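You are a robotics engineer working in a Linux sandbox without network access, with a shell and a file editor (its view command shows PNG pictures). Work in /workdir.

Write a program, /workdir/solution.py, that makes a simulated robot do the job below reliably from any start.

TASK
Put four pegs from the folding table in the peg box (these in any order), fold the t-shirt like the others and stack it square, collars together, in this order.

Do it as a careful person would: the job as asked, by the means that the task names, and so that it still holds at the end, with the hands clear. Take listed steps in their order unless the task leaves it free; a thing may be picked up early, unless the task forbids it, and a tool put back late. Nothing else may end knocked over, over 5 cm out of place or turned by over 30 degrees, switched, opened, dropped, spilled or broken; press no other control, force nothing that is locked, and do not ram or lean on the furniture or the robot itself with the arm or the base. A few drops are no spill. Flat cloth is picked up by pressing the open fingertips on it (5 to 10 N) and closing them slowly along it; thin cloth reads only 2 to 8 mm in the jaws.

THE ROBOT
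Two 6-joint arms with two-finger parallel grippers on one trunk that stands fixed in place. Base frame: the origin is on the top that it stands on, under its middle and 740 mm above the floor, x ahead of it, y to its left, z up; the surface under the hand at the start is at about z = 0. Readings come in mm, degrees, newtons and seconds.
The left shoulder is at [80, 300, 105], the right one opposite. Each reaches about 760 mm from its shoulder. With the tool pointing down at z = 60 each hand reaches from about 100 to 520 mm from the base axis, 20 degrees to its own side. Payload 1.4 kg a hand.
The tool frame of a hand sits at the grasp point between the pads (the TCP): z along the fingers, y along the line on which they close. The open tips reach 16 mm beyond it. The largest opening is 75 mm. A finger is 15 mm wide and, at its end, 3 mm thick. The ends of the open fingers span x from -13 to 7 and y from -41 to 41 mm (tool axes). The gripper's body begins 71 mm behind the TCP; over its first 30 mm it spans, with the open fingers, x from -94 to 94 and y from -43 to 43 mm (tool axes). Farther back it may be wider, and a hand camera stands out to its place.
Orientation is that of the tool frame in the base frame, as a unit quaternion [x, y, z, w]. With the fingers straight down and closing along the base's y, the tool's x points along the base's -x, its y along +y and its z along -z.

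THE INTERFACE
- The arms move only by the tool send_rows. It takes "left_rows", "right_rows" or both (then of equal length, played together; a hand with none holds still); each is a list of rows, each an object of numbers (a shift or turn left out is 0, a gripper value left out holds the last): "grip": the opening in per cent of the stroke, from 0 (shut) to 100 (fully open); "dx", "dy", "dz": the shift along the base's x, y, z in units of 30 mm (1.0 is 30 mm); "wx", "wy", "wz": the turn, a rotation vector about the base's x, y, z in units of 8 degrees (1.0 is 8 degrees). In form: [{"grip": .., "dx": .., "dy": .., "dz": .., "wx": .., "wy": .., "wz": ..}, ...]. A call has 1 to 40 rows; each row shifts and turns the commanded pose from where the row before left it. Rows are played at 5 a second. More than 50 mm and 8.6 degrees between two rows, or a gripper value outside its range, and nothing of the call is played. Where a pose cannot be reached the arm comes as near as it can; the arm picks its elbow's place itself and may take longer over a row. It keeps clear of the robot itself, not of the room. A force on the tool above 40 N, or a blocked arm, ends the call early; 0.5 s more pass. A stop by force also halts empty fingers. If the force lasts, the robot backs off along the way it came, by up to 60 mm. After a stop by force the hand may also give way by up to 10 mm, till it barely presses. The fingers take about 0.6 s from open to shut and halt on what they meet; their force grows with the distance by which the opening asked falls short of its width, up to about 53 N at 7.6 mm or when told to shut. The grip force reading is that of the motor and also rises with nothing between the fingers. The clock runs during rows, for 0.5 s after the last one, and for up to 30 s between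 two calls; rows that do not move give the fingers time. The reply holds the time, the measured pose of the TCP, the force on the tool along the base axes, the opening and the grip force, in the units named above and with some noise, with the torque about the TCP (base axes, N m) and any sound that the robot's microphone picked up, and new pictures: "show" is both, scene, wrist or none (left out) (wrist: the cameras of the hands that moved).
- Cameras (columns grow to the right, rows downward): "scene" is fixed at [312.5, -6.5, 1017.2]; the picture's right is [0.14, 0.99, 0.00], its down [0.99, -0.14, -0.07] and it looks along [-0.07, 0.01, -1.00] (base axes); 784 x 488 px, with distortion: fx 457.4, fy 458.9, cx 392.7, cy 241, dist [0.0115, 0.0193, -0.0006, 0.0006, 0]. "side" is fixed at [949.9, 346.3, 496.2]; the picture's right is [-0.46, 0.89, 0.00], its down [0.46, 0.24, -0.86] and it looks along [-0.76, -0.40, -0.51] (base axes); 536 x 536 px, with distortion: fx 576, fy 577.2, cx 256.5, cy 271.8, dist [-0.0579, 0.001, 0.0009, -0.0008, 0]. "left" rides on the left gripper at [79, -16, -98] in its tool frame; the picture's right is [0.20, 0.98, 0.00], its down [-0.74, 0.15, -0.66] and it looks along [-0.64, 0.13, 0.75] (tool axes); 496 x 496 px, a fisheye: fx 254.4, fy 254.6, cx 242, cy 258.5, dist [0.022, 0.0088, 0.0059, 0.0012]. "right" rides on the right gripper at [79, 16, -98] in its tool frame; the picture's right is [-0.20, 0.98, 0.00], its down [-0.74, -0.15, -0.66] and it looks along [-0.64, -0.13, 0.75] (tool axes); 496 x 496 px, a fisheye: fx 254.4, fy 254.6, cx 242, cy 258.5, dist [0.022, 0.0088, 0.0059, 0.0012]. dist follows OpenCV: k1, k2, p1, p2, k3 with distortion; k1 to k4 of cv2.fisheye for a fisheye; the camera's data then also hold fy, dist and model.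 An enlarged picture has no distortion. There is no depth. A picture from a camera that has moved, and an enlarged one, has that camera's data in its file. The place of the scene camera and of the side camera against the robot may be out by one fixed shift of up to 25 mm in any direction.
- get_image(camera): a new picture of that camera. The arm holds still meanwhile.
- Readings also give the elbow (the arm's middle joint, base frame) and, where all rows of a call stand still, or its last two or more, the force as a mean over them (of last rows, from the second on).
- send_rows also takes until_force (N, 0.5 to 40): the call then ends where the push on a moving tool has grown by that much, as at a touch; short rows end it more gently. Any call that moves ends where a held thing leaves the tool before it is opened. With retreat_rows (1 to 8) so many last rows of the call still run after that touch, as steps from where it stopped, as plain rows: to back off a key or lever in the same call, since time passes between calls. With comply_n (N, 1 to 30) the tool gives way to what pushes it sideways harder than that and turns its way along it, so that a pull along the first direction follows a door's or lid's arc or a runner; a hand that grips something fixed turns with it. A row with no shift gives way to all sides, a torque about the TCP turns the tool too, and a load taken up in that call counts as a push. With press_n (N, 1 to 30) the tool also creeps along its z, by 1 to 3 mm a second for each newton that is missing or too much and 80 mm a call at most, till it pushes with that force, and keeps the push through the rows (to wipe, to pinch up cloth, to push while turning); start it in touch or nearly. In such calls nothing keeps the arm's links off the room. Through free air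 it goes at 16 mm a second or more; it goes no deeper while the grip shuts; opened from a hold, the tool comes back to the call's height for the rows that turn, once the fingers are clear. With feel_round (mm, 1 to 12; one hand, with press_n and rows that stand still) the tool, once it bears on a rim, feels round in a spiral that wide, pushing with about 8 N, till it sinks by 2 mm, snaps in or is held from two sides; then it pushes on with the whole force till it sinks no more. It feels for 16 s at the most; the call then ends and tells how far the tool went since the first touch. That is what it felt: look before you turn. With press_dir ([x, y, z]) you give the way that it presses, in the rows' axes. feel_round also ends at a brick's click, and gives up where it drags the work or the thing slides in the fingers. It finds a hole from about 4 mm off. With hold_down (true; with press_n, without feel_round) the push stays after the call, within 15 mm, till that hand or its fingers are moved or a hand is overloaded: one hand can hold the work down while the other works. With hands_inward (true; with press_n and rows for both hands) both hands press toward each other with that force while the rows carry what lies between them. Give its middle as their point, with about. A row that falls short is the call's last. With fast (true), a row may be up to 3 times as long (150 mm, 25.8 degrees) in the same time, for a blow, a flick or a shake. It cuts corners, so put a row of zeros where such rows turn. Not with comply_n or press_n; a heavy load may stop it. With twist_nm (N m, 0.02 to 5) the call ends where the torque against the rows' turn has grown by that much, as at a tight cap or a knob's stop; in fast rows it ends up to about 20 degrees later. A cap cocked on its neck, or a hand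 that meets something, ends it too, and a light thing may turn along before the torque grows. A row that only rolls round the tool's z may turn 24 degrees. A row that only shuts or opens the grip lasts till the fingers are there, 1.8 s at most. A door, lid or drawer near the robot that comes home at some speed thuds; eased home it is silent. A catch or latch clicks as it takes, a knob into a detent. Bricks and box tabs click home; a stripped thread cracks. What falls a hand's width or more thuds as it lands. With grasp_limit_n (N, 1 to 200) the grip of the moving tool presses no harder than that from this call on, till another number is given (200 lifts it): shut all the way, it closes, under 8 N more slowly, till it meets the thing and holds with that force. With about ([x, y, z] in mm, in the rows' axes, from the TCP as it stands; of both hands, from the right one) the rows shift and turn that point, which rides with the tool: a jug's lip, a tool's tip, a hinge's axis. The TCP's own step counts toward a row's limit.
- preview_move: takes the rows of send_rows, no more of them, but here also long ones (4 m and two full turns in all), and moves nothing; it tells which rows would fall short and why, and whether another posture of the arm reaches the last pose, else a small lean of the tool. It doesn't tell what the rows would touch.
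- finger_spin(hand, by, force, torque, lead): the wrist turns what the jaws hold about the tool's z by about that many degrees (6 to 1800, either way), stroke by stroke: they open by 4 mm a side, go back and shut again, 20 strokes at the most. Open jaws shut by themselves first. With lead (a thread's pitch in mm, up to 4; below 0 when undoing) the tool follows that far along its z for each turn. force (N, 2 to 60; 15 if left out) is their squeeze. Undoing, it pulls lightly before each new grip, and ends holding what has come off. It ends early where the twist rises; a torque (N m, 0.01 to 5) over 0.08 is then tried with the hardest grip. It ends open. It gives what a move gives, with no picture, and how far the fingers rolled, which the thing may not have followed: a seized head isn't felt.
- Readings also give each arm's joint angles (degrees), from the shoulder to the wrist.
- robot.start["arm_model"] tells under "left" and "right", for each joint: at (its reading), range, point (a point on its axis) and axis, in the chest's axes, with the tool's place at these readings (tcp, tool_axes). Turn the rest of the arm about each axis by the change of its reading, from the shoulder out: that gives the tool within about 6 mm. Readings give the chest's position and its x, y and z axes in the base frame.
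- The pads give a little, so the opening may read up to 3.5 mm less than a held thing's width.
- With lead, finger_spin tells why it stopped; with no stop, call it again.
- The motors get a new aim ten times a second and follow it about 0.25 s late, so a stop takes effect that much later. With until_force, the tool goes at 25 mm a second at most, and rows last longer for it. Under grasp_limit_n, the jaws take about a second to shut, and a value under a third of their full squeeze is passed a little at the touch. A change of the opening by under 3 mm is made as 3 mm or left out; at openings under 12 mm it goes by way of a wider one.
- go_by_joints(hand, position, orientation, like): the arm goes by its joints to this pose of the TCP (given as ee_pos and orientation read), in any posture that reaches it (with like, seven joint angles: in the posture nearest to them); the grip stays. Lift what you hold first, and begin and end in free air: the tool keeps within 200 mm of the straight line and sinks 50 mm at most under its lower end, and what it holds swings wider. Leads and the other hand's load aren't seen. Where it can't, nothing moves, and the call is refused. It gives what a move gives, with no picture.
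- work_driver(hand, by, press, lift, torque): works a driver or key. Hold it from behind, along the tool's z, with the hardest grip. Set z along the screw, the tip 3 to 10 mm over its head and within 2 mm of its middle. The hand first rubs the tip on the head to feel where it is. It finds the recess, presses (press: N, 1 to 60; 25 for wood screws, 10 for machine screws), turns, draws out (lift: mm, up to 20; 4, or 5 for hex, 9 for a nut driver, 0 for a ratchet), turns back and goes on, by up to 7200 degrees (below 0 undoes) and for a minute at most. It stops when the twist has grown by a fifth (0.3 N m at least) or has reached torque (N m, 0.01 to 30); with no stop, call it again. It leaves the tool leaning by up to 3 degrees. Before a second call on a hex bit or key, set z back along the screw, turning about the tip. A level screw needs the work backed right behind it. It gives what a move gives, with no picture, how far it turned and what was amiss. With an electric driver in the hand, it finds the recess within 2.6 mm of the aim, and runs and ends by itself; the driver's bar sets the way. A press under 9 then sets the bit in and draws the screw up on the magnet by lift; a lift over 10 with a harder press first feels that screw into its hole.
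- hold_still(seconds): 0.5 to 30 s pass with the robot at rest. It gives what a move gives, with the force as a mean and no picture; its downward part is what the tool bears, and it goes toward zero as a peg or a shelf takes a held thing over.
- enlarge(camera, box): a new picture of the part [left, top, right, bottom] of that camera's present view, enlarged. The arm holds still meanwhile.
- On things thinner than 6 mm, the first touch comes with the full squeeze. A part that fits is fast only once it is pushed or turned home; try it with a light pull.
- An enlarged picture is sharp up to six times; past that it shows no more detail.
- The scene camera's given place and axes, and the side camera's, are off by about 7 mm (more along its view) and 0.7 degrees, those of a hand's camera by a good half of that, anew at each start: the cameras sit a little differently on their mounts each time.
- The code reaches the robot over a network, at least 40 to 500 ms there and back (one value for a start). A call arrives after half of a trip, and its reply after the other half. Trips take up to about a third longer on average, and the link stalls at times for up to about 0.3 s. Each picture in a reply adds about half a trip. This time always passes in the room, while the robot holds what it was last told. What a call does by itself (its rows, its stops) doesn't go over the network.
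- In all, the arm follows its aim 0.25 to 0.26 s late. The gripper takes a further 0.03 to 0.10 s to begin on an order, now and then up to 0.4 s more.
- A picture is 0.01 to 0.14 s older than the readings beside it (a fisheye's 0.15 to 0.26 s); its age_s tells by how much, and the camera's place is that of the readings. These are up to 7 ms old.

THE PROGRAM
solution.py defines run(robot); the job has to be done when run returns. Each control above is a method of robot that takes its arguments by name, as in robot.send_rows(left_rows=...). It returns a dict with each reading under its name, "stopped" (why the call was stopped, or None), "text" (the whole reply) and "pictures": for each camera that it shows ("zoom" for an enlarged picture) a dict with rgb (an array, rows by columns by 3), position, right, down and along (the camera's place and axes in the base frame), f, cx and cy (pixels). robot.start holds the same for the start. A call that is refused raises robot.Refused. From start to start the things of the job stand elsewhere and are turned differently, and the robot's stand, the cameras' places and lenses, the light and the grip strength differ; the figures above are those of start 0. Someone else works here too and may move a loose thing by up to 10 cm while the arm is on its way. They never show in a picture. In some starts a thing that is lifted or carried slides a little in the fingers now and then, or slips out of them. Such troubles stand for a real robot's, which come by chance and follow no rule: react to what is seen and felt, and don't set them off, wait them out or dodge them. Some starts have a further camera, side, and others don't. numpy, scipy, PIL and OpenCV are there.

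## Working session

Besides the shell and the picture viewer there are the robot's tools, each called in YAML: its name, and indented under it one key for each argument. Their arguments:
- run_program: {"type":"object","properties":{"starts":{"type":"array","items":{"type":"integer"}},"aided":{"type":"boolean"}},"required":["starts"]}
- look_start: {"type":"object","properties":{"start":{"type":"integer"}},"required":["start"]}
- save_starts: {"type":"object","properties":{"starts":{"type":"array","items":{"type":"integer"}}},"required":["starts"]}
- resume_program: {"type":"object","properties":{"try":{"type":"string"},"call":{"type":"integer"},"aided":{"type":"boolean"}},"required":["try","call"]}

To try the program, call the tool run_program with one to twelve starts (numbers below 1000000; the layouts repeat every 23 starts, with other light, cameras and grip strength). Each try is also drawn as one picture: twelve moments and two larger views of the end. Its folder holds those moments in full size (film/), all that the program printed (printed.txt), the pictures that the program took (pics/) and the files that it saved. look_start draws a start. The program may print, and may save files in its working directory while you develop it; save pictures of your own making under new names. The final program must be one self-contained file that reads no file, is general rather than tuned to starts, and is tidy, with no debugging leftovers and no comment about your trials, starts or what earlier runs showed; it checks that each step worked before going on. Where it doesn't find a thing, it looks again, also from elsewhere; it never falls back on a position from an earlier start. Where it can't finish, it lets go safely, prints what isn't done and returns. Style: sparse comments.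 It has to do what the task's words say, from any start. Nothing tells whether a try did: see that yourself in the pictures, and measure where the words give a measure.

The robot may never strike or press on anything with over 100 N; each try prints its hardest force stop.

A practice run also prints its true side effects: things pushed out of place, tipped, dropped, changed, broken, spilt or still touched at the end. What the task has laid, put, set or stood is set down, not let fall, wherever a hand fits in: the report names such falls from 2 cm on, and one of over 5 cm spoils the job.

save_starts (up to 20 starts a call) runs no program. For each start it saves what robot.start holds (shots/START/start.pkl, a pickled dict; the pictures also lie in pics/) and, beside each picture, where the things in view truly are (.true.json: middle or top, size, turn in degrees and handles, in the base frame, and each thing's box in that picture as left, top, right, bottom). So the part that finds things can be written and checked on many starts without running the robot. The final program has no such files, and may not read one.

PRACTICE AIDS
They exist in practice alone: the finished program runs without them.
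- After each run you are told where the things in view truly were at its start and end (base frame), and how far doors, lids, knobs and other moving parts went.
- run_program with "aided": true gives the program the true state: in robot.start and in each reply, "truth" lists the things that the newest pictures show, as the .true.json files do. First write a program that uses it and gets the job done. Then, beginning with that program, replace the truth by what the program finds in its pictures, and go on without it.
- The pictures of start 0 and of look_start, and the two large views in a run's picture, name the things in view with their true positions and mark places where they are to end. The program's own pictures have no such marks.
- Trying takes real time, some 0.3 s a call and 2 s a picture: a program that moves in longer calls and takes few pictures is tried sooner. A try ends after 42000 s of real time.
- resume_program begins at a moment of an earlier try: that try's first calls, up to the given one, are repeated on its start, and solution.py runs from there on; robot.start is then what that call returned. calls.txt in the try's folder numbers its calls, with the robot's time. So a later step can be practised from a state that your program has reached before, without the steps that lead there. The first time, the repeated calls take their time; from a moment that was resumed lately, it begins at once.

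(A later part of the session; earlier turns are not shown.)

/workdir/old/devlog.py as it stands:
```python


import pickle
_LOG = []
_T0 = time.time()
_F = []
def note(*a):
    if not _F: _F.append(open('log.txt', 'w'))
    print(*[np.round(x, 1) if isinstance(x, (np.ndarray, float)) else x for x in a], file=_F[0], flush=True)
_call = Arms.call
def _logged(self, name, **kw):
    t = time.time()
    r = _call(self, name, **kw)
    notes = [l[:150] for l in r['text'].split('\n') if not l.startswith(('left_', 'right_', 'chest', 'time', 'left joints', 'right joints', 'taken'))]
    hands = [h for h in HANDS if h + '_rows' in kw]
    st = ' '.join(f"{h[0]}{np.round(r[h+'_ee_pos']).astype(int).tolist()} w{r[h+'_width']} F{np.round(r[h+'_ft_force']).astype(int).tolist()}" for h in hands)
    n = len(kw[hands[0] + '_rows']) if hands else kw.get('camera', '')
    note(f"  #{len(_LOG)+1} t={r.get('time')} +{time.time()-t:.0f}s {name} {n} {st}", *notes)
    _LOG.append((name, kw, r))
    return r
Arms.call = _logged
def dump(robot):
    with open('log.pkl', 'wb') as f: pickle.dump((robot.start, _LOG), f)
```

```bash
cd /workdir && cat src/b_rig.py src/devlog.py
```

```text
class Rig:
    """Plays paths of true waypoints as rows and keeps track of the commanded poses."""

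    def __init__(self, robot):
        self.robot = robot
        self.last = robot.start
        self.arms = {hand: Arm(hand) for hand in HANDS}
        self.aim, self.sent = {}, {}
        self.scene_error = np.zeros(6)
        self.homes = {hand: self.reading(hand) for hand in HANDS}
        for hand in HANDS:
            self.sync(hand)

    def call(self, name, **args):
        reply = getattr(self.robot, name)(**args)
        if 'left_ee_pos' in reply:
            self.last = reply
        return reply

    def reading(self, hand):
        return np.array(self.last[hand + '_ee_pos'], float), Rot.from_quat(self.last[hand + '_orientation']).as_matrix()

    def pos(self, hand):
        return self.arms[hand].true_pose(*self.reading(hand))[0]

    def width(self, hand):
        return float(self.last[hand + '_width'])

    def sync(self, hand, pose=None):
        self.sent[hand] = pose or self.reading(hand)
        self.aim[hand] = self.arms[hand].describe(*self.arms[hand].true_pose(*self.sent[hand]))

    def here(self, hand, z=None, shift=(0.0, 0.0)):
        w = self.aim[hand]
        return waypoint(w[:2] + shift, w[2] if z is None else z, w[3], w[4:])

    def track(self, paths, speeds):
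        """Cuts paths with equally many waypoints into rows; also tells the row at which each leg begins."""
        knots = {h: [self.aim[h]] + [self.arms[h].within(w) for w in np.atleast_2d(p)] for h, p in paths.items()}
        track = {h: [k[0]] for h, k in knots.items()}
        lead, begins = next(iter(paths)), []
        for i, speed in enumerate(np.broadcast_to(speeds, len(knots[lead]) - 1)):
            begins.append(len(track[lead]) - 1)
            limit = (135.0, 23.0) if speed > 230 else (47.0, 8.0)
            count = max(self.steps(k[i], k[i + 1], speed / 5, min(limit[1], max(8.0, speed / 22))) for k in knots.values())
            for j in range(1, count + 1):
                goal = {h: self.arms[h].within(k[i] + (k[i + 1] - k[i]) * j / count, 1.5) for h, k in knots.items()}
                parts = max(self.steps(track[h][-1], goal[h], *limit) for h in knots)
                for h in knots:
                    track[h] += list(np.linspace(track[h][-1], goal[h], parts + 1)[1:])
        return {h: t[1:] for h, t in track.items()}, begins

    @staticmethod
    def steps(a, b, length, angle):
        turn = max(np.linalg.norm(turn_between(attitude(a), attitude(b))), abs(b[3] - a[3]))
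        return max(1, math.ceil(max(dist(a[:3], b[:3]) / length, turn / angle)))

    def rows(self, hand, poses):
        rows = []
        for (p, R), (q, S) in zip([self.sent[hand]] + poses, poses):
            values = np.r_[(q - p) / 30, turn_between(R, S) / 8]
            rows.append(dict(zip(('dx', 'dy', 'dz', 'wx', 'wy', 'wz'), map(float, values))))
        return rows

    def move(self, paths, speed=230.0, opening=None, rest=0, **options):
        """Follows the paths; speed and opening (mm) may be given per leg. Returns whether all rows ran."""
        track, begins = self.track(paths, speed)
        orders = {row: w for row, w in zip(begins, opening if isinstance(opening, list) else [opening]) if w is not None}
        return self.play({h: t + t[-1:] * rest for h, t in track.items()}, orders, **options)

    def play(self, track, orders, **options):
        poses = {h: [self.arms[h].order(w) for w in t] for h, t in track.items()}
        rows = {h: self.rows(h, p) for h, p in poses.items()}
        for hand, (i, opening) in itertools.product(rows, orders.items()):
            rows[hand][i]['grip'] = float(np.clip(opening / 0.75, 0, 100))
        sizes = np.array([[math.hypot(r['dx'], r['dy'], r['dz']) * 30 / 49.8, math.hypot(r['wx'], r['wy'], r['wz']) * 8 / 8.55]
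                          for hand_rows in rows.values() for r in hand_rows])
        if sizes.max() > 1:
            options['fast'] = True
        for first in range(0, len(sizes) // len(rows), 40):
            reply = self.call('send_rows', **{h + '_rows': r[first:first + 40] for h, r in rows.items()}, **options)
            cut_short = bool(reply.get('stopped')) or 'approached as far' in reply.get('text', '')
            for hand in rows:
                last = min(first + 40, len(rows[hand])) - 1
                self.aim[hand], self.sent[hand] = track[hand][last], poses[hand][last]
                if cut_short:
                    self.sync(hand)
            if cut_short:
                return False
        return True

    def jaws(self, hand, opening, **options):
        return self.move({hand: self.here(hand)}, opening=opening, **options)

    def travel(self, goals, height=150.0, **options):
        """Goes over everything on the table to the goals."""
        for _ in range(3):
            paths = {h: self.arms[h].route(self.aim[h], w, height) + [w] for h, w in goals.items()}
            if self.move(paths, speed=430, **options):
                return True
        return False

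    def park(self, hands=HANDS):
        goals = {h: waypoint((115, 600 * SIDE[h]), 200, 80 * SIDE[h]) for h in hands}
        goals = {h: w for h, w in goals.items() if dist(self.aim[h][:3], w[:3]) > 25}
        if goals:
            self.travel(goals, rest=1)
        for hand in goals:
            if dist(self.reading(hand)[0], self.sent[hand][0]) > 5:
                self.sync(hand)

    def can_follow(self, paths):
        """Whether the arms, coming from where they are, take these waypoints without meeting the robot."""
        rows = {}
        for hand, path in paths.items():
            arm = self.arms[hand]
            path = arm.route(self.aim[hand], path[0], 150.0)[1:] + list(path)
            rows[hand + '_rows'] = self.rows(hand, [arm.order(arm.within(w)) for w in path])
        try:
            return 'fall short' not in self.call('preview_move', **rows)['text']
        except self.robot.Refused:
            return False

    def scene_view(self, region=None):
        """A picture of the scene camera, enlarged to a region's corners where those are given."""
        picture = self.robot.start['pictures']['scene']
        if region is not None:
            pixels = View(picture).moved(self.scene_error).pixels(np.c_[region, np.zeros(len(region))])
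            size = np.array(picture['rgb'].shape[1::-1]) - 1
            box = np.r_[np.clip(pixels.min(0), 0, size - 80), np.clip(pixels.max(0), 80, size)]
            picture = self.call('enlarge', camera='scene', box=[int(v) for v in box])['pictures']['zoom']
        else:
            picture = self.call('get_image', camera='scene')['pictures']['scene']
        return View(picture).moved(self.scene_error)

    def wrist_view(self, hand):
        picture = self.call('get_image', camera=hand)['pictures'][hand]
        view = View(picture)
        view.hide_gripper(*self.reading(hand), self.width(hand))
        return view.on_arm(self.arms[hand], *self.reading(hand))

    def peek(self, point, radius, hands=HANDS):
        """A wrist picture of a round patch of the table, from as straight above as an arm can manage."""
        ring = np.array([at(point + radius * way(a), 20) for a in range(0, 360, 30)])
        options = []
        for hand in hands:
            arm, picture = self.arms[hand], self.robot.start['pictures'][hand]
            p, R = self.homes[hand]
            lens = View(picture)
            lens.hide_gripper(p, R, 0)
            az = arm.radial(point)
            for back, z, roll in itertools.product(range(-120, 281, 50), (160, 230, 300), (0, 45, -45, 90, -90)):
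                w = arm.fitted(waypoint(point - back * way(az), z, az + roll))
                if w is None or arm.span(point) - back < 210 or dist(w[:2], (0, 0)) < 200:
                    continue
                turn = attitude(w) @ R.T
                view = View(picture, w[:3] + turn @ (lens.place - p), turn @ lens.axes)
                u, v = np.clip(view.pixels(ring), 0, len(lens.clear) - 1).astype(int).T
                missed = np.mean((lens.clear[v, u] == 0) | (np.minimum(u, v) < 8) | (np.maximum(u, v) > len(lens.clear) - 9))
                options.append((np.sum((ring - view.place) ** 2, 1).max() / view.place[2] ** 1.5 * (1 + 12 * missed), hand, w))
        if not options:
            return None
        _, hand, w = min(options, key=lambda option: option[0])
        self.park([OTHER[hand]])
        self.travel({hand: w}, opening=0, rest=1)
        return self.wrist_view(hand)


import pickle, time
_LOG = []
_F = []
def _fmt(x):
    if isinstance(x, np.ndarray): return np.round(x, 1).tolist()
    if isinstance(x, (float, np.floating)): return round(float(x), 2)
    if isinstance(x, (list, tuple)): return [_fmt(y) for y in x]
    if isinstance(x, dict): return {k: _fmt(y) for k, y in x.items()}
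    return x
def note(*a):
    if not _F: _F.append(open('log.txt', 'w'))
    print(*[_fmt(x) for x in a], file=_F[0], flush=True)
    if not str(a[0]).startswith('  #'): _LOG.append(('note', a, {}))
_call = Rig.call
_N = [0]
def _logged(self, name, **kw):
    t = time.time()
    r = _call(self, name, **kw)
    _N[0] += 1
    notes = [l[:170] for l in r['text'].split('\n') if not l.startswith(('left_', 'right_', 'chest', 'time', 'left joints', 'right joints', 'taken', 'stops so far'))]
    hands = [h for h in HANDS if h + '_rows' in kw and h + '_ee_pos' in r]
    st = ' '.join(f"{h[0]}{np.round(self.pos(h)).astype(int).tolist()} w{r[h+'_width']} F{np.round(r[h+'_ft_force']).astype(int).tolist()}" for h in hands)
    n = len(kw[hands[0] + '_rows']) if hands else kw.get('camera', '')
    note(f"  #{_N[0]} t={r.get('time')} +{time.time()-t:.0f}s {name} {n} {st}", *notes)
    for x in r.get('truth') or []:
        if x['name'] == 'blue t-shirt' and name != 'preview_move' and r.get('pictures'): note('  # shirt', np.array(x['own_corners']).astype(int).tolist(), x['neck'], x['lies_open'])
    _LOG.append((name, kw, dict(r, call=_N[0], errors={h: self.arms[h].errors.copy() for h in HANDS}, scene_error=self.scene_error.copy(), aim={h: self.aim[h].copy() for h in HANDS},
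                 reading={h: self.reading(h) for h in HANDS}, widths={h: self.width(h) for h in HANDS})))
    return r
Rig.call = _logged
def dump(robot):
    with open('log.pkl', 'wb') as f: pickle.dump((robot.start, _LOG), f)
```

```bash
cd /workdir && cat src/c_view.py src/d_things.py
```

```text
CELL = 2.0
ORIGIN = np.array([-80.0, -660.0])
GRID = np.stack(np.meshgrid(np.arange(ORIGIN[0], 900, CELL), np.arange(ORIGIN[1], 660, CELL), indexing='ij'), -1)


def place_of(cells):
    return ORIGIN + CELL * np.asarray(cells, float)


def cell_of(points):
    return (np.asarray(points, float)[..., :2] - ORIGIN) / CELL


def disc(radius):
    return cv2.getStructuringElement(cv2.MORPH_ELLIPSE, (2 * int(round(radius / CELL)) + 1,) * 2)


def grown(mask, radius):
    change = cv2.dilate if radius > 0 else cv2.erode
    return change(mask.astype(np.uint8), disc(abs(radius))) > 0


def filled(polygon):
    mask = np.zeros(GRID.shape[:2], np.uint8)
    return cv2.fillPoly(mask, [np.round(cell_of(polygon)[:, ::-1] * 16).astype(np.int32)], 1, shift=4) > 0


def rectangle(centre, yaw, length, width):
    return centre + np.array([[1, 1], [-1, 1], [-1, -1], [1, -1]]) * (length / 2, width / 2) @ [way(yaw), way(yaw + 90)]


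def largest(mask, weight=None):
    labels, count = ndimage.label(mask)
    if count == 0:
        return mask
    return labels == 1 + np.argmax(ndimage.sum(mask if weight is None else weight, labels, range(1, count + 1)))


def sample(image, points):
    return ndimage.map_coordinates(image.astype(np.float32), np.moveaxis(cell_of(points), -1, 0), order=1)


def on_table(place, rays):
    return place[:2] - rays[:, :2] * place[2] / rays[:, 2:]


class View:
    """A picture with its camera's pose."""

    def __init__(self, picture, place=None, axes=None, clear=None):
        self.picture = picture
        self.place = np.array(picture['position'], float) if place is None else place
        self.axes = np.stack([picture['right'], picture['down'], picture['along']], 1) if axes is None else axes
        self.clear = np.ones(picture['rgb'].shape[:2], np.uint8) if clear is None else clear

    def moved(self, change):
        return View(self.picture, self.place + change[:3], rotation(change[3:]) @ self.axes, self.clear)

    def on_arm(self, arm, p, R):
        """The view as it truly lies when the tool reads as (p, R)."""
        q, S = arm.true_pose(p, R)
        place = q + S @ (R.T @ (self.place - p) + arm.errors[9:12])
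        return View(self.picture, place, S @ rotation(arm.errors[12:15]) @ R.T @ self.axes, self.clear)

    def hide_gripper(self, p, R, opening):
        cam = self.picture
        v, u = np.indices(self.clear.shape)
        a, b = (u - cam['cx']) / cam['f'], (v - cam['cy']) / cam['f']
        r = np.hypot(a, b) + 1e-6
        angle = r / (1 + cam.get('dist', [0])[0] * r * r)
        rays = np.stack([a / r * np.sin(angle), b / r * np.sin(angle), np.cos(angle)], -1) @ (R.T @ self.axes).T
        eye = R.T @ (self.place - p)
        hidden = r > 1.1
        for x in (14, -16):
            hit = eye + rays * ((x - eye[0]) / np.minimum(rays[..., :1], -1e-3))
            side, z = np.abs(hit[..., 1]) - opening / 2, hit[..., 2]
            hidden |= (z < 24) & (side > -7) & (side < 16 - 0.45 * z) | (z < -45)
        self.clear = (~hidden).astype(np.uint8)

    def pixels(self, points):
        cam = self.picture
        x, y, z = np.moveaxis((points - self.place) @ self.axes, -1, 0)
        k = cam.get('dist')
        if cam.get('model') == 'fisheye':
            r = np.hypot(x, y) + 1e-9
            t = np.arctan2(r, z)
            gain = t * np.polyval([*k[::-1], 1], t * t) / r
            a, b = x * gain, y * gain
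        else:
            a, b = x / np.maximum(z, 1), y / np.maximum(z, 1)
            if k is not None:
                r2 = np.minimum(a * a + b * b, 2)
                gain = np.polyval([k[4], k[1], k[0], 1], r2)
                a, b = (a * gain + 2 * k[2] * a * b + k[3] * (r2 + 2 * a * a),
                        b * gain + 2 * k[3] * a * b + k[2] * (r2 + 2 * b * b))
        return np.stack([cam['f'] * a + cam['cx'], cam.get('fy', cam['f']) * b + cam['cy']], -1)

    def plan(self, z=0.0):
        """The picture laid onto the level z, and where it shows something."""
        uv = self.pixels(np.dstack([GRID, np.full(GRID.shape[:2], z)])).astype(np.float32)
        rgb = cv2.remap(self.picture['rgb'].astype(np.float32), uv, None, cv2.INTER_LINEAR, borderMode=cv2.BORDER_REPLICATE)
        seen = cv2.remap(self.clear, uv, None, cv2.INTER_NEAREST) > 0
        return rgb + 4, seen & (self.slant() < 2.6)

    def slant(self):
        return np.hypot(*np.moveaxis(GRID - self.place[:2], -1, 0)) / self.place[2]

    def grain(self, slant=9.0):
        """The fine pattern of the bare table top."""
        rgb, seen = self.plan()
        r, g, b = cv2.split(cv2.GaussianBlur(rgb, (0, 0), 1))
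        wood = grown(seen & (r > 1.1 * g) & (r < 2 * g) & (g > 1.03 * b) & (g < 2.6 * b) & (self.slant() < slant), -6)
        level = np.log(rgb.sum(2) + 10)
        fine = cv2.GaussianBlur(level, (0, 0), 0.9) - cv2.GaussianBlur(level, (0, 0), 3)
        scale = 3 * np.median(np.abs(fine[wood])) if wood.any() else 1.0
        return (np.tanh(fine / scale) * wood).astype(np.float32), wood


def slopes(image):
    both = cv2.GaussianBlur(np.dstack([cv2.Sobel(image, -1, 1, 0), cv2.Sobel(image, -1, 0, 1)]), (0, 0), 0.8)
    return (both / (both.std((0, 1)) + 1e-6)).astype(np.float32)


def rough_match(view, reference, known):
    """The shift, rise and turn of a wrist view that best lays its grain on the reference."""
    grain, wood = view.grain(1.0)
    if (wood & known).sum() < 2000:
        return None
    middle, half, search = np.argwhere(wood & known).mean(0), 75, 36
    target = slopes(cv2.getRectSubPix(reference, (2 * (half + search),) * 2, tuple(middle[::-1])))
    tries = []
    for yaw, scale in itertools.product(np.arange(-7.5, 8, 1.5), np.arange(0.88, 1.13, 0.03)):
        warp = cv2.getRotationMatrix2D(tuple(middle[::-1]), yaw, scale)
        warp[:, 2] += half - 0.5 - middle[::-1]
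        score = cv2.matchTemplate(target, slopes(cv2.warpAffine(grain, warp, (2 * half,) * 2)), cv2.TM_CCORR)
        tries.append((score.max(), yaw, scale, *np.unravel_index(score.argmax(), score.shape)))
    _, yaw, scale, i, j = max(tries)
    place = at(place_of(middle + (i - search, j - search)), 0) + scale * rot_z(yaw) @ (view.place - at(place_of(middle), 0))
    return np.r_[place - view.place, 0, 0, yaw]


def patch_matches(view, reference, known, search, slant):
    """Rays of the view, the table points they match, weights across the grain, and the patches tried."""
    grain, wood = view.grain(slant)
    n, edge = 16, 16 + search
    share = cv2.blur((wood & known).astype(np.float32), (2 * n, 2 * n))
    cells = edge + 12 * np.argwhere(share[edge:-edge:12, edge:-edge:12] > 0.7)
    found = []
    for r, c in cells:
        score = cv2.matchTemplate(reference[r - edge:r + edge, c - edge:c + edge], grain[r - n:r + n, c - n:c + n],
                                  cv2.TM_CCOEFF_NORMED).astype(float)
        i, j = np.unravel_index(score.argmax(), score.shape)
        if score[i, j] < 0.45 or not 0 < min(i, j) <= max(i, j) < 2 * search:
            continue
        s = score[i - 1:i + 2, j - 1:j + 2]
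        mixed = (s[0, 2] + s[2, 0] - s[0, 0] - s[2, 2]) / 4
        curve = np.array([[2 * s[1, 1] - s[0, 1] - s[2, 1], mixed], [mixed, 2 * s[1, 1] - s[1, 0] - s[1, 2]]])
        if np.linalg.det(curve) > 1e-6:
            step = np.linalg.solve(curve, [s[2, 1] - s[0, 1], s[1, 2] - s[1, 0]]) / 2
            if np.abs(step).max() < 1.5:
                found.append((at(place_of((r, c)), 0), place_of((r + i - search, c + j - search) + step),
                              np.linalg.cholesky(curve / np.trace(curve)).T))
    if len(found) < 10:
        return None
    points, targets, weights = map(np.array, zip(*found))
    return (points - view.place) @ view.axes, targets, weights, len(cells)


def mismatch(view, rays, targets, weights):
    return np.einsum('nij,nj->ni', weights, on_table(view.place, rays @ view.axes.T) - targets).ravel()


def match_grain(view, reference, known):
    """Matches between a wrist view and the scene camera's plan of the table, or None where unsure."""
    change = rough_match(view, reference, known)
    if change is None:
        return None
    for search, slant, spread in ((5, 0.8, 2.0), (5, 1.1, 1.5), (4, 1.4, 1.0), (3, 1.6, 0.5)):
        found = patch_matches(view.moved(change), reference, known, search, slant)
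        if found is None:
            return None
        change = optimize.least_squares(lambda x: np.r_[mismatch(view.moved(x), *found[:3]), x[:3] / 60, x[3:] / 8],
                                        change, loss='cauchy', f_scale=spread).x
    close = np.abs(mismatch(view.moved(change), *found[:3])).reshape(-1, 2).max(1) < 0.8
    return [part[close] for part in found[:3]] if close.sum() > max(25, 0.55 * found[3]) else None


def adjust(scene, shots, arms, homes):
    """Fits the arms' errors to (hand, reading, view, matches) shots; returns the scene camera's error."""
    spread = np.r_[[15.0] * 3, [0.6] * 3, np.tile([1.5] * 6 + [0.5] * 3 + [2.5] * 3 + [0.3] * 3 + [25] * 3, 2)]
    usual = np.zeros(42)
    usual[[12, 30]] = 0.8

    def residuals(x):
        arms['left'].errors, arms['right'].errors = x[6:24], x[24:]
        true_scene, parts = scene.moved(x[:6]), [(x - usual) / spread]
        parts += [(arms[hand].true_pose(p, R)[0] - p) / 2 for hand, (p, R) in homes.items()]
        for hand, reading, view, (rays, targets, weights) in shots:
            sights = (np.c_[targets, np.zeros(len(targets))] - scene.place) @ scene.axes @ true_scene.axes.T
            error = mismatch(view.on_arm(arms[hand], *reading), rays, on_table(true_scene.place, sights), weights)
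            parts.append(6 * np.arcsinh(error / 2) / math.sqrt(len(error)))
        return np.concatenate(parts)

    best = optimize.least_squares(residuals, usual, x_scale=spread, max_nfev=30).x
    residuals(best)
    return best[:6]


BOX = (140.0, 100.0, 40.0)
PILE_TOP = 42.0


def tints(view, z, table=None):
    """Brightness, redness and blueness against the table's wood, and where they are known."""
    rgb, seen = view.plan(z)
    if table is not None:
        seen &= table
    r, g, b = cv2.split(np.log(rgb))
    shades = np.stack([g, r - g, b - g])
    wood = seen & (r > g + 0.1) & (g > b) & (np.abs(GRID - (330, 0)) < 330).all(-1)
    level = np.median(shades[:, wood], 1) if wood.sum() > 200 else (4.7, 0.35, -0.4)
    return (*(shades - np.reshape(level, (3, 1, 1))), seen)


def find_table(views):
    """The table top as [[x0, y0], [x1, y1]]; sides out of view are left open."""
    wood, seen = np.zeros((2, *GRID.shape[:2]), bool)
    for view in views:
        _, red, blue, shown = tints(view, 0.0)
        red, blue = (cv2.GaussianBlur(c, (0, 0), 1.5) for c in (red, blue))
        shown &= ~seen & (view.slant() < 1.6)
        wood |= shown & np.where(blue < -0.3, (red > 0.02) & (red < 0.3), (np.abs(red + 0.25 * blue) < 0.07) & (blue < 0.4))
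        seen |= shown
    limits = np.zeros((2, 2))
    for axis, strips in ((0, (-240, -80, 80, 240)), (1, (180, 300, 420, 540, 610))):
        bands = [seen & (np.abs(GRID[..., 1 - axis] - strip) < 35) for strip in strips]
        counts = np.array([band.sum(1 - axis) for band in bands])
        share = (np.array([(wood & band).sum(1 - axis) for band in bands]) / np.maximum(counts, 20)).max(0)
        share = np.where((counts > 20).sum(0) > 2, share - 0.6, 0.001)
        middle = int(cell_of((330, 0))[axis])
        limits[0, axis] = ORIGIN[axis] + CELL * (middle - np.argmax(np.cumsum(share[middle::-1])))
        limits[1, axis] = ORIGIN[axis] + CELL * (middle + np.argmax(np.cumsum(share[middle:])))
    return limits


def find_box(view, table, guess=None):
    """Centre and yaw of the green box, from its outline."""
    bright, red, blue, seen = tints(view, BOX[2] / 2, grown(table, 30))
    rgb = view.plan(BOX[2] / 2)[0]
    green = seen & (red < -0.3) & (rgb[..., 1] > 1.14 * rgb[..., 2]) & (rgb[..., 1] > 0.97 * rgb[..., 0])
    green = grown(grown(green, -2), 2)
    green &= largest(grown(green, 16), green)
    if green.sum() < 700:
        return None
    cells = np.argwhere(green)
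    hull = cv2.convexHull(place_of(cells).astype(np.float32))[:, 0]
    gain = np.where(filled(hull), 1.0, -1.0 * seen).astype(np.float32)
    rows = np.cumsum(gain, 1)

    def loss(x):
        corners = rectangle(x[:2], x[2], *BOX[:2]) - view.place[:2]
        scales = (view.place[2] - BOX[2] / 2) / (view.place[2] - np.array([0, BOX[2]]))
        outline = cv2.convexHull((view.place[:2] + np.vstack([corners * s for s in scales])).astype(np.float32), clockwise=True)[:, 0]
        ring = np.linspace(outline, np.roll(outline, -1, 0), 41).transpose(1, 0, 2)
        return float((sample(rows, (ring[:, 1:] + ring[:, :-1]) / 2 - (0, CELL / 2)) * np.diff(ring[..., 0])).sum()) * -1

    centre, _, yaw = cv2.minAreaRect(hull)
    starts = [np.r_[centre, yaw + turn] for turn in (0, 45, 90, 135)] + ([np.r_[guess[0], guess[1]]] if guess else [])
    fits = [optimize.minimize(loss, x, method='Nelder-Mead', options=dict(
        initial_simplex=np.vstack([x, x + 10 * np.eye(3)]), xatol=0.3, fatol=5)) for x in starts]
    best = min(fits, key=lambda fit: fit.fun).x
    return best[:2], best[2] if guess is None else guess[1] + wrap(best[2] - guess[1], 180)


def find_pegs(view, table):
    """(centre, yaw) of the pale bars of a peg's size."""
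    bright, red, blue, seen = tints(view, 13.0, table)
    smooth = cv2.GaussianBlur(bright, (0, 0), 0.7)
    ground = cv2.medianBlur(np.clip(128 + 80 * smooth, 0, 255).astype(np.uint8), 31)
    contrast = np.where(seen & (np.abs(red + 0.08) < 0.25) & (blue < 0.5), smooth - (ground - 128.0) / 80, 0)
    labels, count = ndimage.label(grown(grown(contrast > 0.14, 4), -4))
    bare = (np.abs(red) < 0.14) & (np.abs(blue) < 0.45) & (np.abs(bright) < 0.6)
    pegs = []
    for index, window in enumerate(ndimage.find_objects(labels), 1):
        blob = labels[window] == index
        if not 80 < blob.sum() < 900:
            continue
        peak = np.percentile(contrast[window][blob], 85)
        points = GRID[window][blob & (contrast[window] > 0.5 * peak)]
        if peak < 0.22 or len(points) < 50:
            continue
        axis = np.linalg.eigh(np.cov(points.T))[1][:, 1]
        frame = np.array([axis, (-axis[1], axis[0])])
        low, high = np.percentile(points @ frame.T, (0.5, 99.5), axis=0)
        centre = (low + high) / 2 @ frame
        ring = filled(rectangle(centre, heading(axis), 130, 70)) & ~filled(rectangle(centre, heading(axis), 100, 40)) & seen
        if 62 < (high - low)[0] < 98 and 7 < (high - low)[1] < 26 and bare[ring].sum() > 0.45 * ring.sum():
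            pegs.append((centre, heading(axis)))
    return pegs


def measure_packet(mask):
    """Centre, yaw, length and width of a folded shirt's outline."""
    points = GRID[mask]
    _, (a, b), yaw = cv2.minAreaRect(points.astype(np.float32))
    yaw += 0 if a > b else 90
    for _ in range(3):
        along, across = points @ way(yaw), points @ way(yaw + 90)
        stations = along.min() + np.ptp(along) * np.linspace(0.2, 0.8, 9)
        middles = [(c.max() + c.min()) / 2 for c in (across[np.abs(along - s) < 7] for s in stations)]
        yaw += math.degrees(np.polyfit(stations, middles, 1)[0])
    frame = np.array([way(yaw), way(yaw + 90)])
    low, high = np.percentile(points @ frame.T, (0.03, 99.97), axis=0)
    return (low + high) / 2 @ frame, yaw, *(high - low + CELL)


def pile_mask(view, table):
    bright, red, blue, seen = tints(view, PILE_TOP - 8)
    rgb = view.plan(PILE_TOP - 8)[0]
    warm = seen & (rgb[..., 0] > 1.03 * rgb[..., 1]) & (rgb[..., 1] > 1.15 * rgb[..., 2]) & (red > -0.36)
    yellow = np.where(warm, -red - 0.25 * np.maximum(blue, -0.45), 0).astype(np.float32)
    broad = cv2.GaussianBlur(yellow * table, (0, 0), 14)
    mask = (cv2.GaussianBlur(yellow, (0, 0), 0.8) > max(0.06, 0.45 * broad.max())) & grown(table, 40)
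    mask = grown(grown(ndimage.binary_fill_holes(grown(grown(mask, 4), -4)), -6), 6)
    return largest(mask, np.maximum(broad - 0.6 * broad.max(), 0)), bright, seen


def find_pile(view, table):
    """Centre, heading of the collar end, length and width of the pile's top shirt; None if it is cut off."""
    mask, bright, seen = pile_mask(view, table)
    if mask.sum() < 5000 or (grown(mask, 6) & ~seen).sum() > 60:
        return None
    centre, yaw, length, width = measure_packet(mask)
    notch = filled(cv2.convexHull(GRID[mask].astype(np.float32))[:, 0]) & ~mask
    relief = np.abs(cv2.GaussianBlur(bright, (0, 0), 1.5) - cv2.GaussianBlur(bright, (0, 0), 5)) * grown(mask, -22)
    ends = [filled(rectangle(centre + s * way(yaw) * (length / 2 - 45), yaw, 90, 110)) for s in (1, -1)]
    votes = sum((cue[ends[0]].sum() - cue[ends[1]].sum()) / (cue[ends[0] | ends[1]].sum() + floor) for cue, floor in ((notch, 60), (relief, 1)))
    return centre, yaw + (0 if votes > 0 else 180), length, width
```

```bash
cd /workdir && cat src/e_pegs.py src/exp6.py
```

```text
SURVEY_POSES = ((230, 100, -50), (420, 130, 30), (330, 240, -10), (330, -110, -100), (490, 110, -85), (210, -50, -45),
                (300, 40, -70), (380, 200, -60), (260, 160, -100))
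PEG_SLOTS = ((23, 0, 7), (-23, 0, 7), (0, 0, 9), (0, 28, 23))
SEARCH_SPOTS = ((300, -200), (300, 200), (500, 0), (200, 0), (500, -350), (500, 350), (250, -450), (680, -100))


class Bench:
    """The table as the robot knows it: calibration, the pile, and the work with pegs and box."""

    def __init__(self, rig):
        self.rig = rig
        self.limits = self.table = None
        self.pile = None
        self.box_home = self.box_aside = None

    def look(self, region=None):
        self.rig.park()
        return self.rig.scene_view(region)

    def survey(self):
        """Relates both arms to the scene camera by the wood grain, then measures the pile."""
        rig = self.rig
        scene = self.look()
        self.mark_table([scene])
        reference, known = scene.grain()
        shots, glances = [], []
        for hand in HANDS:
            matched = 0
            for i, (x, y, yaw) in enumerate(SURVEY_POSES):
                if i >= 6 and matched >= 4:
                    break
                rig.travel({hand: waypoint((x, y * SIDE[hand]), 160, yaw * SIDE[hand])}, opening=0, rest=1)
                glances.append((hand, rig.reading(hand), rig.wrist_view(hand)))
                matches = match_grain(glances[-1][2], reference, known & self.table)
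                note('grain', hand, i, None if matches is None else len(matches[0]))  # dev
                if matches is not None:
                    shots.append((*glances[-1], matches))
                    matched += 1
            rig.park()
        rig.scene_error = adjust(scene, shots, rig.arms, rig.homes)
        note('calibration', rig.scene_error, rig.arms['left'].errors, rig.arms['right'].errors)  # dev
        for hand in HANDS:
            rig.sync(hand, rig.sent[hand])
        views = [scene.moved(rig.scene_error)] + [view.on_arm(rig.arms[h], *reading) for h, reading, view in glances]
        self.mark_table(views)
        self.measure_pile(views)

    def mark_table(self, views):
        self.limits = find_table(views)
        self.table = ((GRID > self.limits[0]) & (GRID < self.limits[1])).all(-1)
        note('table', self.limits.ravel())  # dev

    def measure_pile(self, views):
        masks = [pile_mask(view, self.table)[0] for view in views]
        spots = [GRID[m].mean(0) for m in sorted(masks, key=lambda m: abs(m.sum() - 10000))[:2] if m.sum() > 400]
        for spot in spots + [np.array(s, float) for s in SEARCH_SPOTS]:
            for radius in (150, 180, 210):
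                view = self.rig.peek(spot, radius)
                if view is None:
                    break
                pile = find_pile(view, self.table)
                note('pile', spot, pile)  # dev
                if pile and dist(pile[0], spot) < 45 and 150 < pile[3] < pile[2] < 300:
                    self.pile = pile
                    return
                mask = pile_mask(view, self.table)[0]
                if mask.sum() < 1500:
                    break
                spot = GRID[mask].mean(0)

    def search(self, finder):
        """What a finder makes of the scene picture or, failing that, of wrist pictures round the table."""
        found = finder(self.look())
        for spot in SEARCH_SPOTS:
            if found or not sample(self.table, np.array([spot], float))[0]:
                continue
            view = self.rig.peek(np.array(spot, float), 170)
            found = view and finder(view)
        return found

    def locate_box(self):
        box = self.search(lambda view: find_box(view, self.table))
        if not box:
            raise Failed('the peg box was not found')
        return box

    def loose_pegs(self, view, box):
        taken = filled(rectangle(*box, *BOX[:2]))
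        for arm in self.rig.arms.values():
            taken |= filled(rectangle(arm.base + (0, 130 * arm.side), 0, 130, 380))
        if self.pile:
            taken |= grown(filled(rectangle(*self.pile)), 12)
        return [peg for peg in find_pegs(view, self.table) if sample(taken, peg[0][None])[0] < 0.5]

    def stow_pegs(self):
        stowed, tries, box = 0, [], None
        for _ in range(14):
            view = self.look()
            box = find_box(view, self.table, box) or self.locate_box()
            pegs = self.loose_pegs(view, box)
            note('pegs', stowed, box, pegs)  # dev
            if not pegs and stowed >= 4:
                return
            pegs = pegs or self.search(lambda v: self.loose_pegs(v, box))
            if not pegs:
                break
            peg = min(pegs, key=lambda p: dist(p[0], box[0]) + 500 * sum(dist(p[0], t) < 20 for t in tries))
            earlier = sum(dist(peg[0], t) < 20 for t in tries)
            tries.append(peg[0])
            stowed += self.stow(peg, box, PEG_SLOTS[min(stowed, 3)], view, earlier)
        if stowed < 4:
            raise Failed(f'only {stowed} of the four pegs are in the box')

    def grips(self, hand, p, closing, opening, height, tilts=(0,)):
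        """(cost, waypoint) of the ways to stand the fingertips at a height over p, closing along a heading."""
        arm, found = self.rig.arms[hand], []
        for yaw, lean, tilt in itertools.product(arm.yaws(p, closing), range(-36, 37, 6), tilts):
            w = waypoint(p, 0, yaw, lean * way(yaw) + tilt * way(yaw + 90))
            w[2] = height + tip_drop(w, opening)
            if arm.margin(w) > 4 and arm.margin(raised(w, w[2] + 25)) > 2:
                found.append((abs(lean) + 2.5 * abs(tilt) + 0.03 * abs(yaw - arm.radial(p)) + 0.01 * arm.span(p), w))
        return sorted(found, key=lambda option: option[0])

    def carried(self, hand, pick, start, goal, rise):
        """Waypoints that bring a thing, held at pick, from the pose start to the pose goal or its half turn."""
        arm, found = self.rig.arms[hand], []
        for turn in wrap(goal[1] - start[1], 180) + np.array([0, -180, 180]):
            spin = rot_z(turn)[:2, :2]
            w = waypoint(goal[0] + spin @ (pick[:2] - start[0]), pick[2] + rise, pick[3] + turn, spin @ pick[4:])
            if abs(w[3] - arm.radial(w)) < 114 and arm.margin(w) > 4:
                found.append(w)
        return found

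    def plan_peg(self, peg, goals, skip):
        """Hand, pick and place for the first of the goals that the arms can serve."""
        refused = set()
        for (goal, rise), shift in itertools.product(goals, (0, 24, -24)):
            picks = [(cost, hand, pick) for hand in HANDS for cost, pick in
                     self.grips(hand, peg[0] + shift * way(peg[1]), peg[1] + 90, 36, 2, (0, 7, -7, 14, -14))]
            options = [(cost + 0.02 * abs(place[3] - pick[3]), hand, pick, place) for cost, hand, pick in picks
                       if (hand, *pick) not in refused for place in self.carried(hand, pick, peg, goal, rise)]
            options.sort(key=lambda option: option[0])
            for _, hand, pick, place in options[2 * skip:][:14]:
                inward = pick - np.r_[9 * unit(pick[:2] - self.rig.arms[hand].base), 4, 0, 0, 0]
                path = [raised(pick, 90), inward, pick, raised(pick, 90), raised(place, 90), place]
                if self.rig.can_follow({hand: path}):
                    return hand, pick, place, goal
                if not self.rig.can_follow({hand: path[:3]}):
                    refused.add((hand, *pick))
        return None

    def stow(self, peg, box, slot, view, skip):
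        """Brings a peg into the box, or to a free spot that both hands reach. Returns whether it is in the box."""
        rig = self.rig

        def seat(box):
            return box[0] + slot[0] * way(box[1] + 90), box[1] + slot[1]

        _, red, blue, seen = tints(view, 0.0, self.table)
        taken = ~seen | (np.abs(red) > 0.2)
        for centre, yaw in find_pegs(view, self.table):
            taken |= filled(rectangle(centre, yaw, 90, 30))
        room = ndimage.distance_transform_edt(~grown(grown(taken, -3), 3)) * CELL
        free = GRID.reshape(-1, 2)[np.argmax(np.minimum(room, 90) - 0.15 * np.linalg.norm(GRID - (280, 0), axis=-1))]
        goals = [(seat(box), slot[2])] + [((free, yaw), 1) for yaw in (0, 60, 120)]
        plan = self.plan_peg(peg, goals, skip) or self.plan_peg(peg, goals, 0)
        note('plan', plan)  # dev
        if plan is None:
            return False
        hand, pick, place, goal = plan
        to_box = goal is goals[0][0]
        rig.travel({hand: raised(pick, 85)}, opening=38, rest=1)
        others = [p[0] for p in find_pegs(view, self.table) if dist(p[0], peg[0]) > 5]
        close = [p[0] - peg[0] for p in find_pegs(rig.wrist_view(hand), self.table)
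                 if dist(p[0], peg[0]) < 130 and all(dist(p[0], other) > 20 for other in others)]
        note('hover', close)  # dev
        if close and min(map(np.linalg.norm, close)) > 14 and not skip:
            return False
        rig.move({hand: raised(pick, 45)}, speed=150)
        rig.move({hand: raised(pick, pick[2] - 7)}, speed=45, rest=1)
        note('touch', rig.pos(hand) - pick[:3])  # dev
        if rig.pos(hand)[2] > pick[2] + 9:
            rig.move({hand: raised(pick, 85)})
            return False
        rig.move({hand: raised(pick, rig.pos(hand)[2] + 1)}, speed=45)
        rig.jaws(hand, 0)
        if not 8 < rig.width(hand) < 24:
            rig.jaws(hand, 38)
            return False
        heap = grown(shirt_mask(view, self.table, 50.0), 60)
        way_over = np.array(rig.arms[hand].route(pick, place, 0))[:, :2]
        height = 145 if sample(heap, np.linspace(way_over[:-1], way_over[1:], 6)).any() else 85
        rig.move({hand: rig.arms[hand].route(pick, place, height) + [raised(place, 85)]}, rest=1)
        if to_box and rig.width(hand) > 8:
            now = find_box(rig.wrist_view(hand), self.table, box)
            note('box', now and (now[0] - box[0], wrap(now[1] - box[1], 180)))  # dev
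            if now and (dist(now[0], box[0]) > 9 or abs(wrap(now[1] - box[1], 180)) > 8):
                box = self.locate_box()
                options = self.carried(hand, pick, peg, seat(box), slot[2])
                to_box = bool(options)
                place = options[0] if options else raised(pick, pick[2] + 1)
                rig.travel({hand: raised(place, 85)}, rest=1)
        if rig.width(hand) < 8:
            return False
        rig.move({hand: raised(place, 62)}, speed=120)
        seated = rig.move({hand: place}, speed=50, rest=1)
        held, sunk = rig.width(hand), rig.pos(hand)[2] - place[2]
        note('place', seated, held, sunk)  # dev
        rig.jaws(hand, held + 7)
        rig.move({hand: rig.here(hand, 80)}, speed=150)
        return to_box and held > 8

    def plan_drag(self, box, stations):
        """Hand and waypoints that drag the box by a wall through poses (centre, yaw or None)."""
        options = []
        for hand, side in itertools.product(HANDS, (0, 90, 180, 270)):
            wall = box[0] + way(box[1] + side) * (BOX[side % 180 // 90] / 2 - 4)
            for cost, pick in self.grips(hand, wall, box[1] + side, 8, 24, (0, 6, -6)):
                for end in self.carried(hand, pick, box, stations[-1], 0):
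                    path = [pick]
                    for centre, yaw in stations:
                        turn = (end[3] - pick[3]) * (yaw == stations[-1][1])
                        spin = rot_z(turn)[:2, :2]
                        path.append(waypoint(centre + spin @ (pick[:2] - box[0]), pick[2], pick[3] + turn, spin @ pick[4:]))
                    options.append((cost + 0.05 * abs(end[3] - pick[3]) + 10 * (side % 180 > 0), hand, path))
        options.sort(key=lambda option: option[0])
        for _, hand, path in options[:30]:
            if min(map(self.rig.arms[hand].margin, path)) > 3 and self.rig.can_follow({hand: [raised(path[0], 95)] + path + [raised(path[-1], 95)]}):
                return hand, path
        return None

    def drag_box(self, box, stations):
        """Returns the box's pose after one attempt."""
        rig = self.rig
        plan = self.plan_drag(box, stations)
        note('drag', box, stations, plan)  # dev
        if plan is None:
            return box
        hand, path = plan
        rig.park([OTHER[hand]])
        rig.travel({hand: raised(path[0], 95)}, opening=26, rest=1)
        now = find_box(rig.wrist_view(hand), self.table, box)
        note('box', now and (now[0] - box[0], wrap(now[1] - box[1], 180)))  # dev
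        if now and dist(now[0], box[0]) > 12:
            return now
        if rig.move({hand: [raised(path[0], 68), path[0]]}, speed=90, rest=1):
            rig.jaws(hand, 0, grasp_limit_n=25)
            if 2 < rig.width(hand) < 15:
                rig.move({hand: path[1:]}, speed=130, rest=1)
            rig.jaws(hand, 22, grasp_limit_n=200)
        rig.move({hand: rig.here(hand, 95)}, speed=150, rest=1)
        return find_box(rig.wrist_view(hand), self.table, stations[-1]) or self.locate_box()

    def clear_box(self):
        """Slides the box beside the trunk, to make room for the shirt."""
        box = self.box_home = self.locate_box()
        x = max(self.limits[0, 0], -45) + BOX[0] / 2 + 6
        for attempt in range(5):
            y = math.copysign(124, box[0][1] * (1 if attempt < 3 else -1))
            goal = np.array([x, y])
            if dist(box[0], goal) < 14 and abs(wrap(box[1], 180)) < 10:
                break
            stations = [(goal + (140, 0), 0.0)] if dist(box[0], goal) > 45 else []
            if 45 < dist(box[0], goal) < 150:
                stations.insert(0, (goal + (150, 0), None))
            box = self.drag_box(box, stations + [(goal, 0.0)])
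            self.box_aside = box
        note('box aside', box)  # dev
        if box[0][0] > 70:
            raise Failed('the peg box could not be moved out of the way')

    def restore_box(self):
        box, home = self.box_aside, self.box_home
        for attempt in range(6):
            if box is None or dist(box[0], home[0]) < 15 and abs(wrap(box[1] - home[1], 180)) < 10:
                self.box_aside = None
                note('box home', box, home)  # dev
                return
            stations = [(np.array([190.0, box[0][1]]), None)] if box[0][0] < 130 else []
            if attempt % 2 and dist(box[0], home[0]) > 60:
                stations.append((np.array([260.0, (box[0][1] + home[0][1]) / 2]), box[1]))
            else:
                stations.append(home)
            box = self.box_aside = self.drag_box(box, stations)
        raise Failed('the peg box is not back in its place')

def truths(rig,tag):
    r=rig.call('get_image',camera='scene'); T={t['name']:t for t in r.get('truth') or []}
    if not any('yellow' in n for n in T):
        for h in HANDS:
            r=rig.call('get_image',camera=h); T.update({t['name']:t for t in r.get('truth') or []})
    note('TRUTH',tag,[(n[7:10],t['centre'],t['yaw']) for n,t in T.items() if 'folded' in n])
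def poke(rig,hand,p,z,toward,opening=0,lean0=15):
    arm=rig.arms[hand]; az=arm.radial(p); best=None
    body=np.array(list(itertools.product((-94,94),(-43,43),(-71,-101))))
    for extra in range(0,70,3):
        for yaw in ([az+r for r in (0,-45,45,-90,90)] if not opening else sorted(arm.yaws(p,toward+90),key=lambda y:abs(y-az))):
            w=waypoint(p,0,yaw,lean0*way(toward)+extra*way(az)); R=attitude(w); w[:3]=at(p,z)-14*R[:,2]
            if arm.margin(w)>4 and w[2]+(body@R[2]).min()>12: return w
def run(robot):
    try:
        rig=Rig(robot); B=Bench(rig); B.survey()
        try: B.stow_pegs(); B.clear_box()
        except Failed as e: note('FAILED',e); print(e)
        rig.park()
        c,psi,L,W=B.pile; P=Frame(c,psi); short=c[0]>620; hand='right' if short else 'left'
        k=int(abs(robot.start['pictures']['scene']['position'][0])*10)%3; out=[]
        grid=list(itertools.product(((190,-20),(150,-20),(350,-20),(560,-20),(450,150),(500,250),(300,200),(550,-100),(500,-200),(520,50)),(0,-20,20,-45,-70,-90),(20,70,280),(20,30)))
        for p,head,z,lean in grid[k::3]:
            F=Frame(p,head); g={h:rig.arms[h].fitted(waypoint(F(0,64*SIDE[h]),z,head-90*SIDE[h],lean*way(head-90*SIDE[h]))) for h in HANDS}
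            if any(w is None for w in g.values()): out.append((p,head,z,lean,None,'far')); continue
            rig.can_follow({h:[w] for h,w in g.items()}); out.append((p,head,z,lean,g,_LOG[-1][2]['text'] if _LOG[-1][0]=='preview_move' else 'refused'))
        note('previews',len(out)); _LOG.append(('previews',out,{}))
        truths(rig,'before')
        p=c-(unit(c-rig.arms[hand].base)*45 if short else 0); w=poke(rig,hand,p,42,0,0,0); d=-45*unit(c-rig.arms[hand].base) if short else -40*way(psi)
        rig.travel({hand:raised(w,110)},opening=0); rig.move({hand:[raised(w,w[2]+15),raised(w,w[2]-12)]},speed=[120,40],rest=1)
        rig.move({hand:rig.here(hand,None,d)},speed=60,rest=1); rig.move({hand:rig.here(hand,130)}); truths(rig,('press',d))
        rig.park(); B.measure_pile([rig.scene_view()]); c,psi,L,W=B.pile; P=Frame(c,psi); truths(rig,'again')
        if short:
            g=lambda gap,back,turn=0: {h:poke(rig,h,Frame(P(0,back),psi+turn)(SIDE[h]*(L/2+5+gap),55),11,psi+turn+90+90*SIDE[h]) for h in HANDS}
            note('squeeze',g(25,0)); rig.travel({h:raised(w,100) for h,w in g(25,0).items()},opening=0)
            rig.move(g(25,0),speed=60,rest=1); rig.move(g(-14,0),speed=40,rest=1); note('lag',{h:rig.pos(h)-rig.aim[h][:3] for h in HANDS})
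            rig.move({h:[g(-14,40)[h],g(-14,90,15)[h]] for h in HANDS},speed=70,rest=1); note('lag',{h:rig.pos(h)-rig.aim[h][:3] for h in HANDS}); truths(rig,('pulled',P(0,90),psi+15))
            rig.move({h:[g(-14,40)[h],g(-14,5)[h]] for h in HANDS},speed=70,rest=1); rig.move(g(25,5),speed=80)
            rig.move({h:rig.here(h,130) for h in HANDS}); truths(rig,('back',P(0,5),psi))
        else:
            for face,half,dist_,turn in ((psi+90+180,W/2,35,0),(psi+180,L/2,60,10)):
                F=Frame(c,face+180); a=poke(rig,hand,F(-half-28,0),11,F.head,60); b=poke(rig,hand,F(-half-6,0),11,F.head,60)
                E=Frame(F(dist_,dist_*math.radians(turn)/2),F.head+turn); e=poke(rig,hand,E(-half-6,0),11,E.head,60); note('push',a,b,e)
                if a is None or b is None or e is None: continue
                rig.travel({hand:raised(a,100)},opening=60); rig.move({hand:a},speed=70,rest=1); rig.move({hand:[b,e]},speed=60,rest=1); note('lag',rig.pos(hand)-e[:3])
                rig.move({hand:[rig.here(hand,None,-20*E.axes[0]),rig.here(hand,130,-20*E.axes[0])]}); c,psi=E.origin,psi+turn; truths(rig,('pushed',c,psi))
        B.restore_box(); B.look()
    except Exception as e:
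        import traceback; note(traceback.format_exc()); print(repr(e)[:100])
    finally: dump(robot)
```

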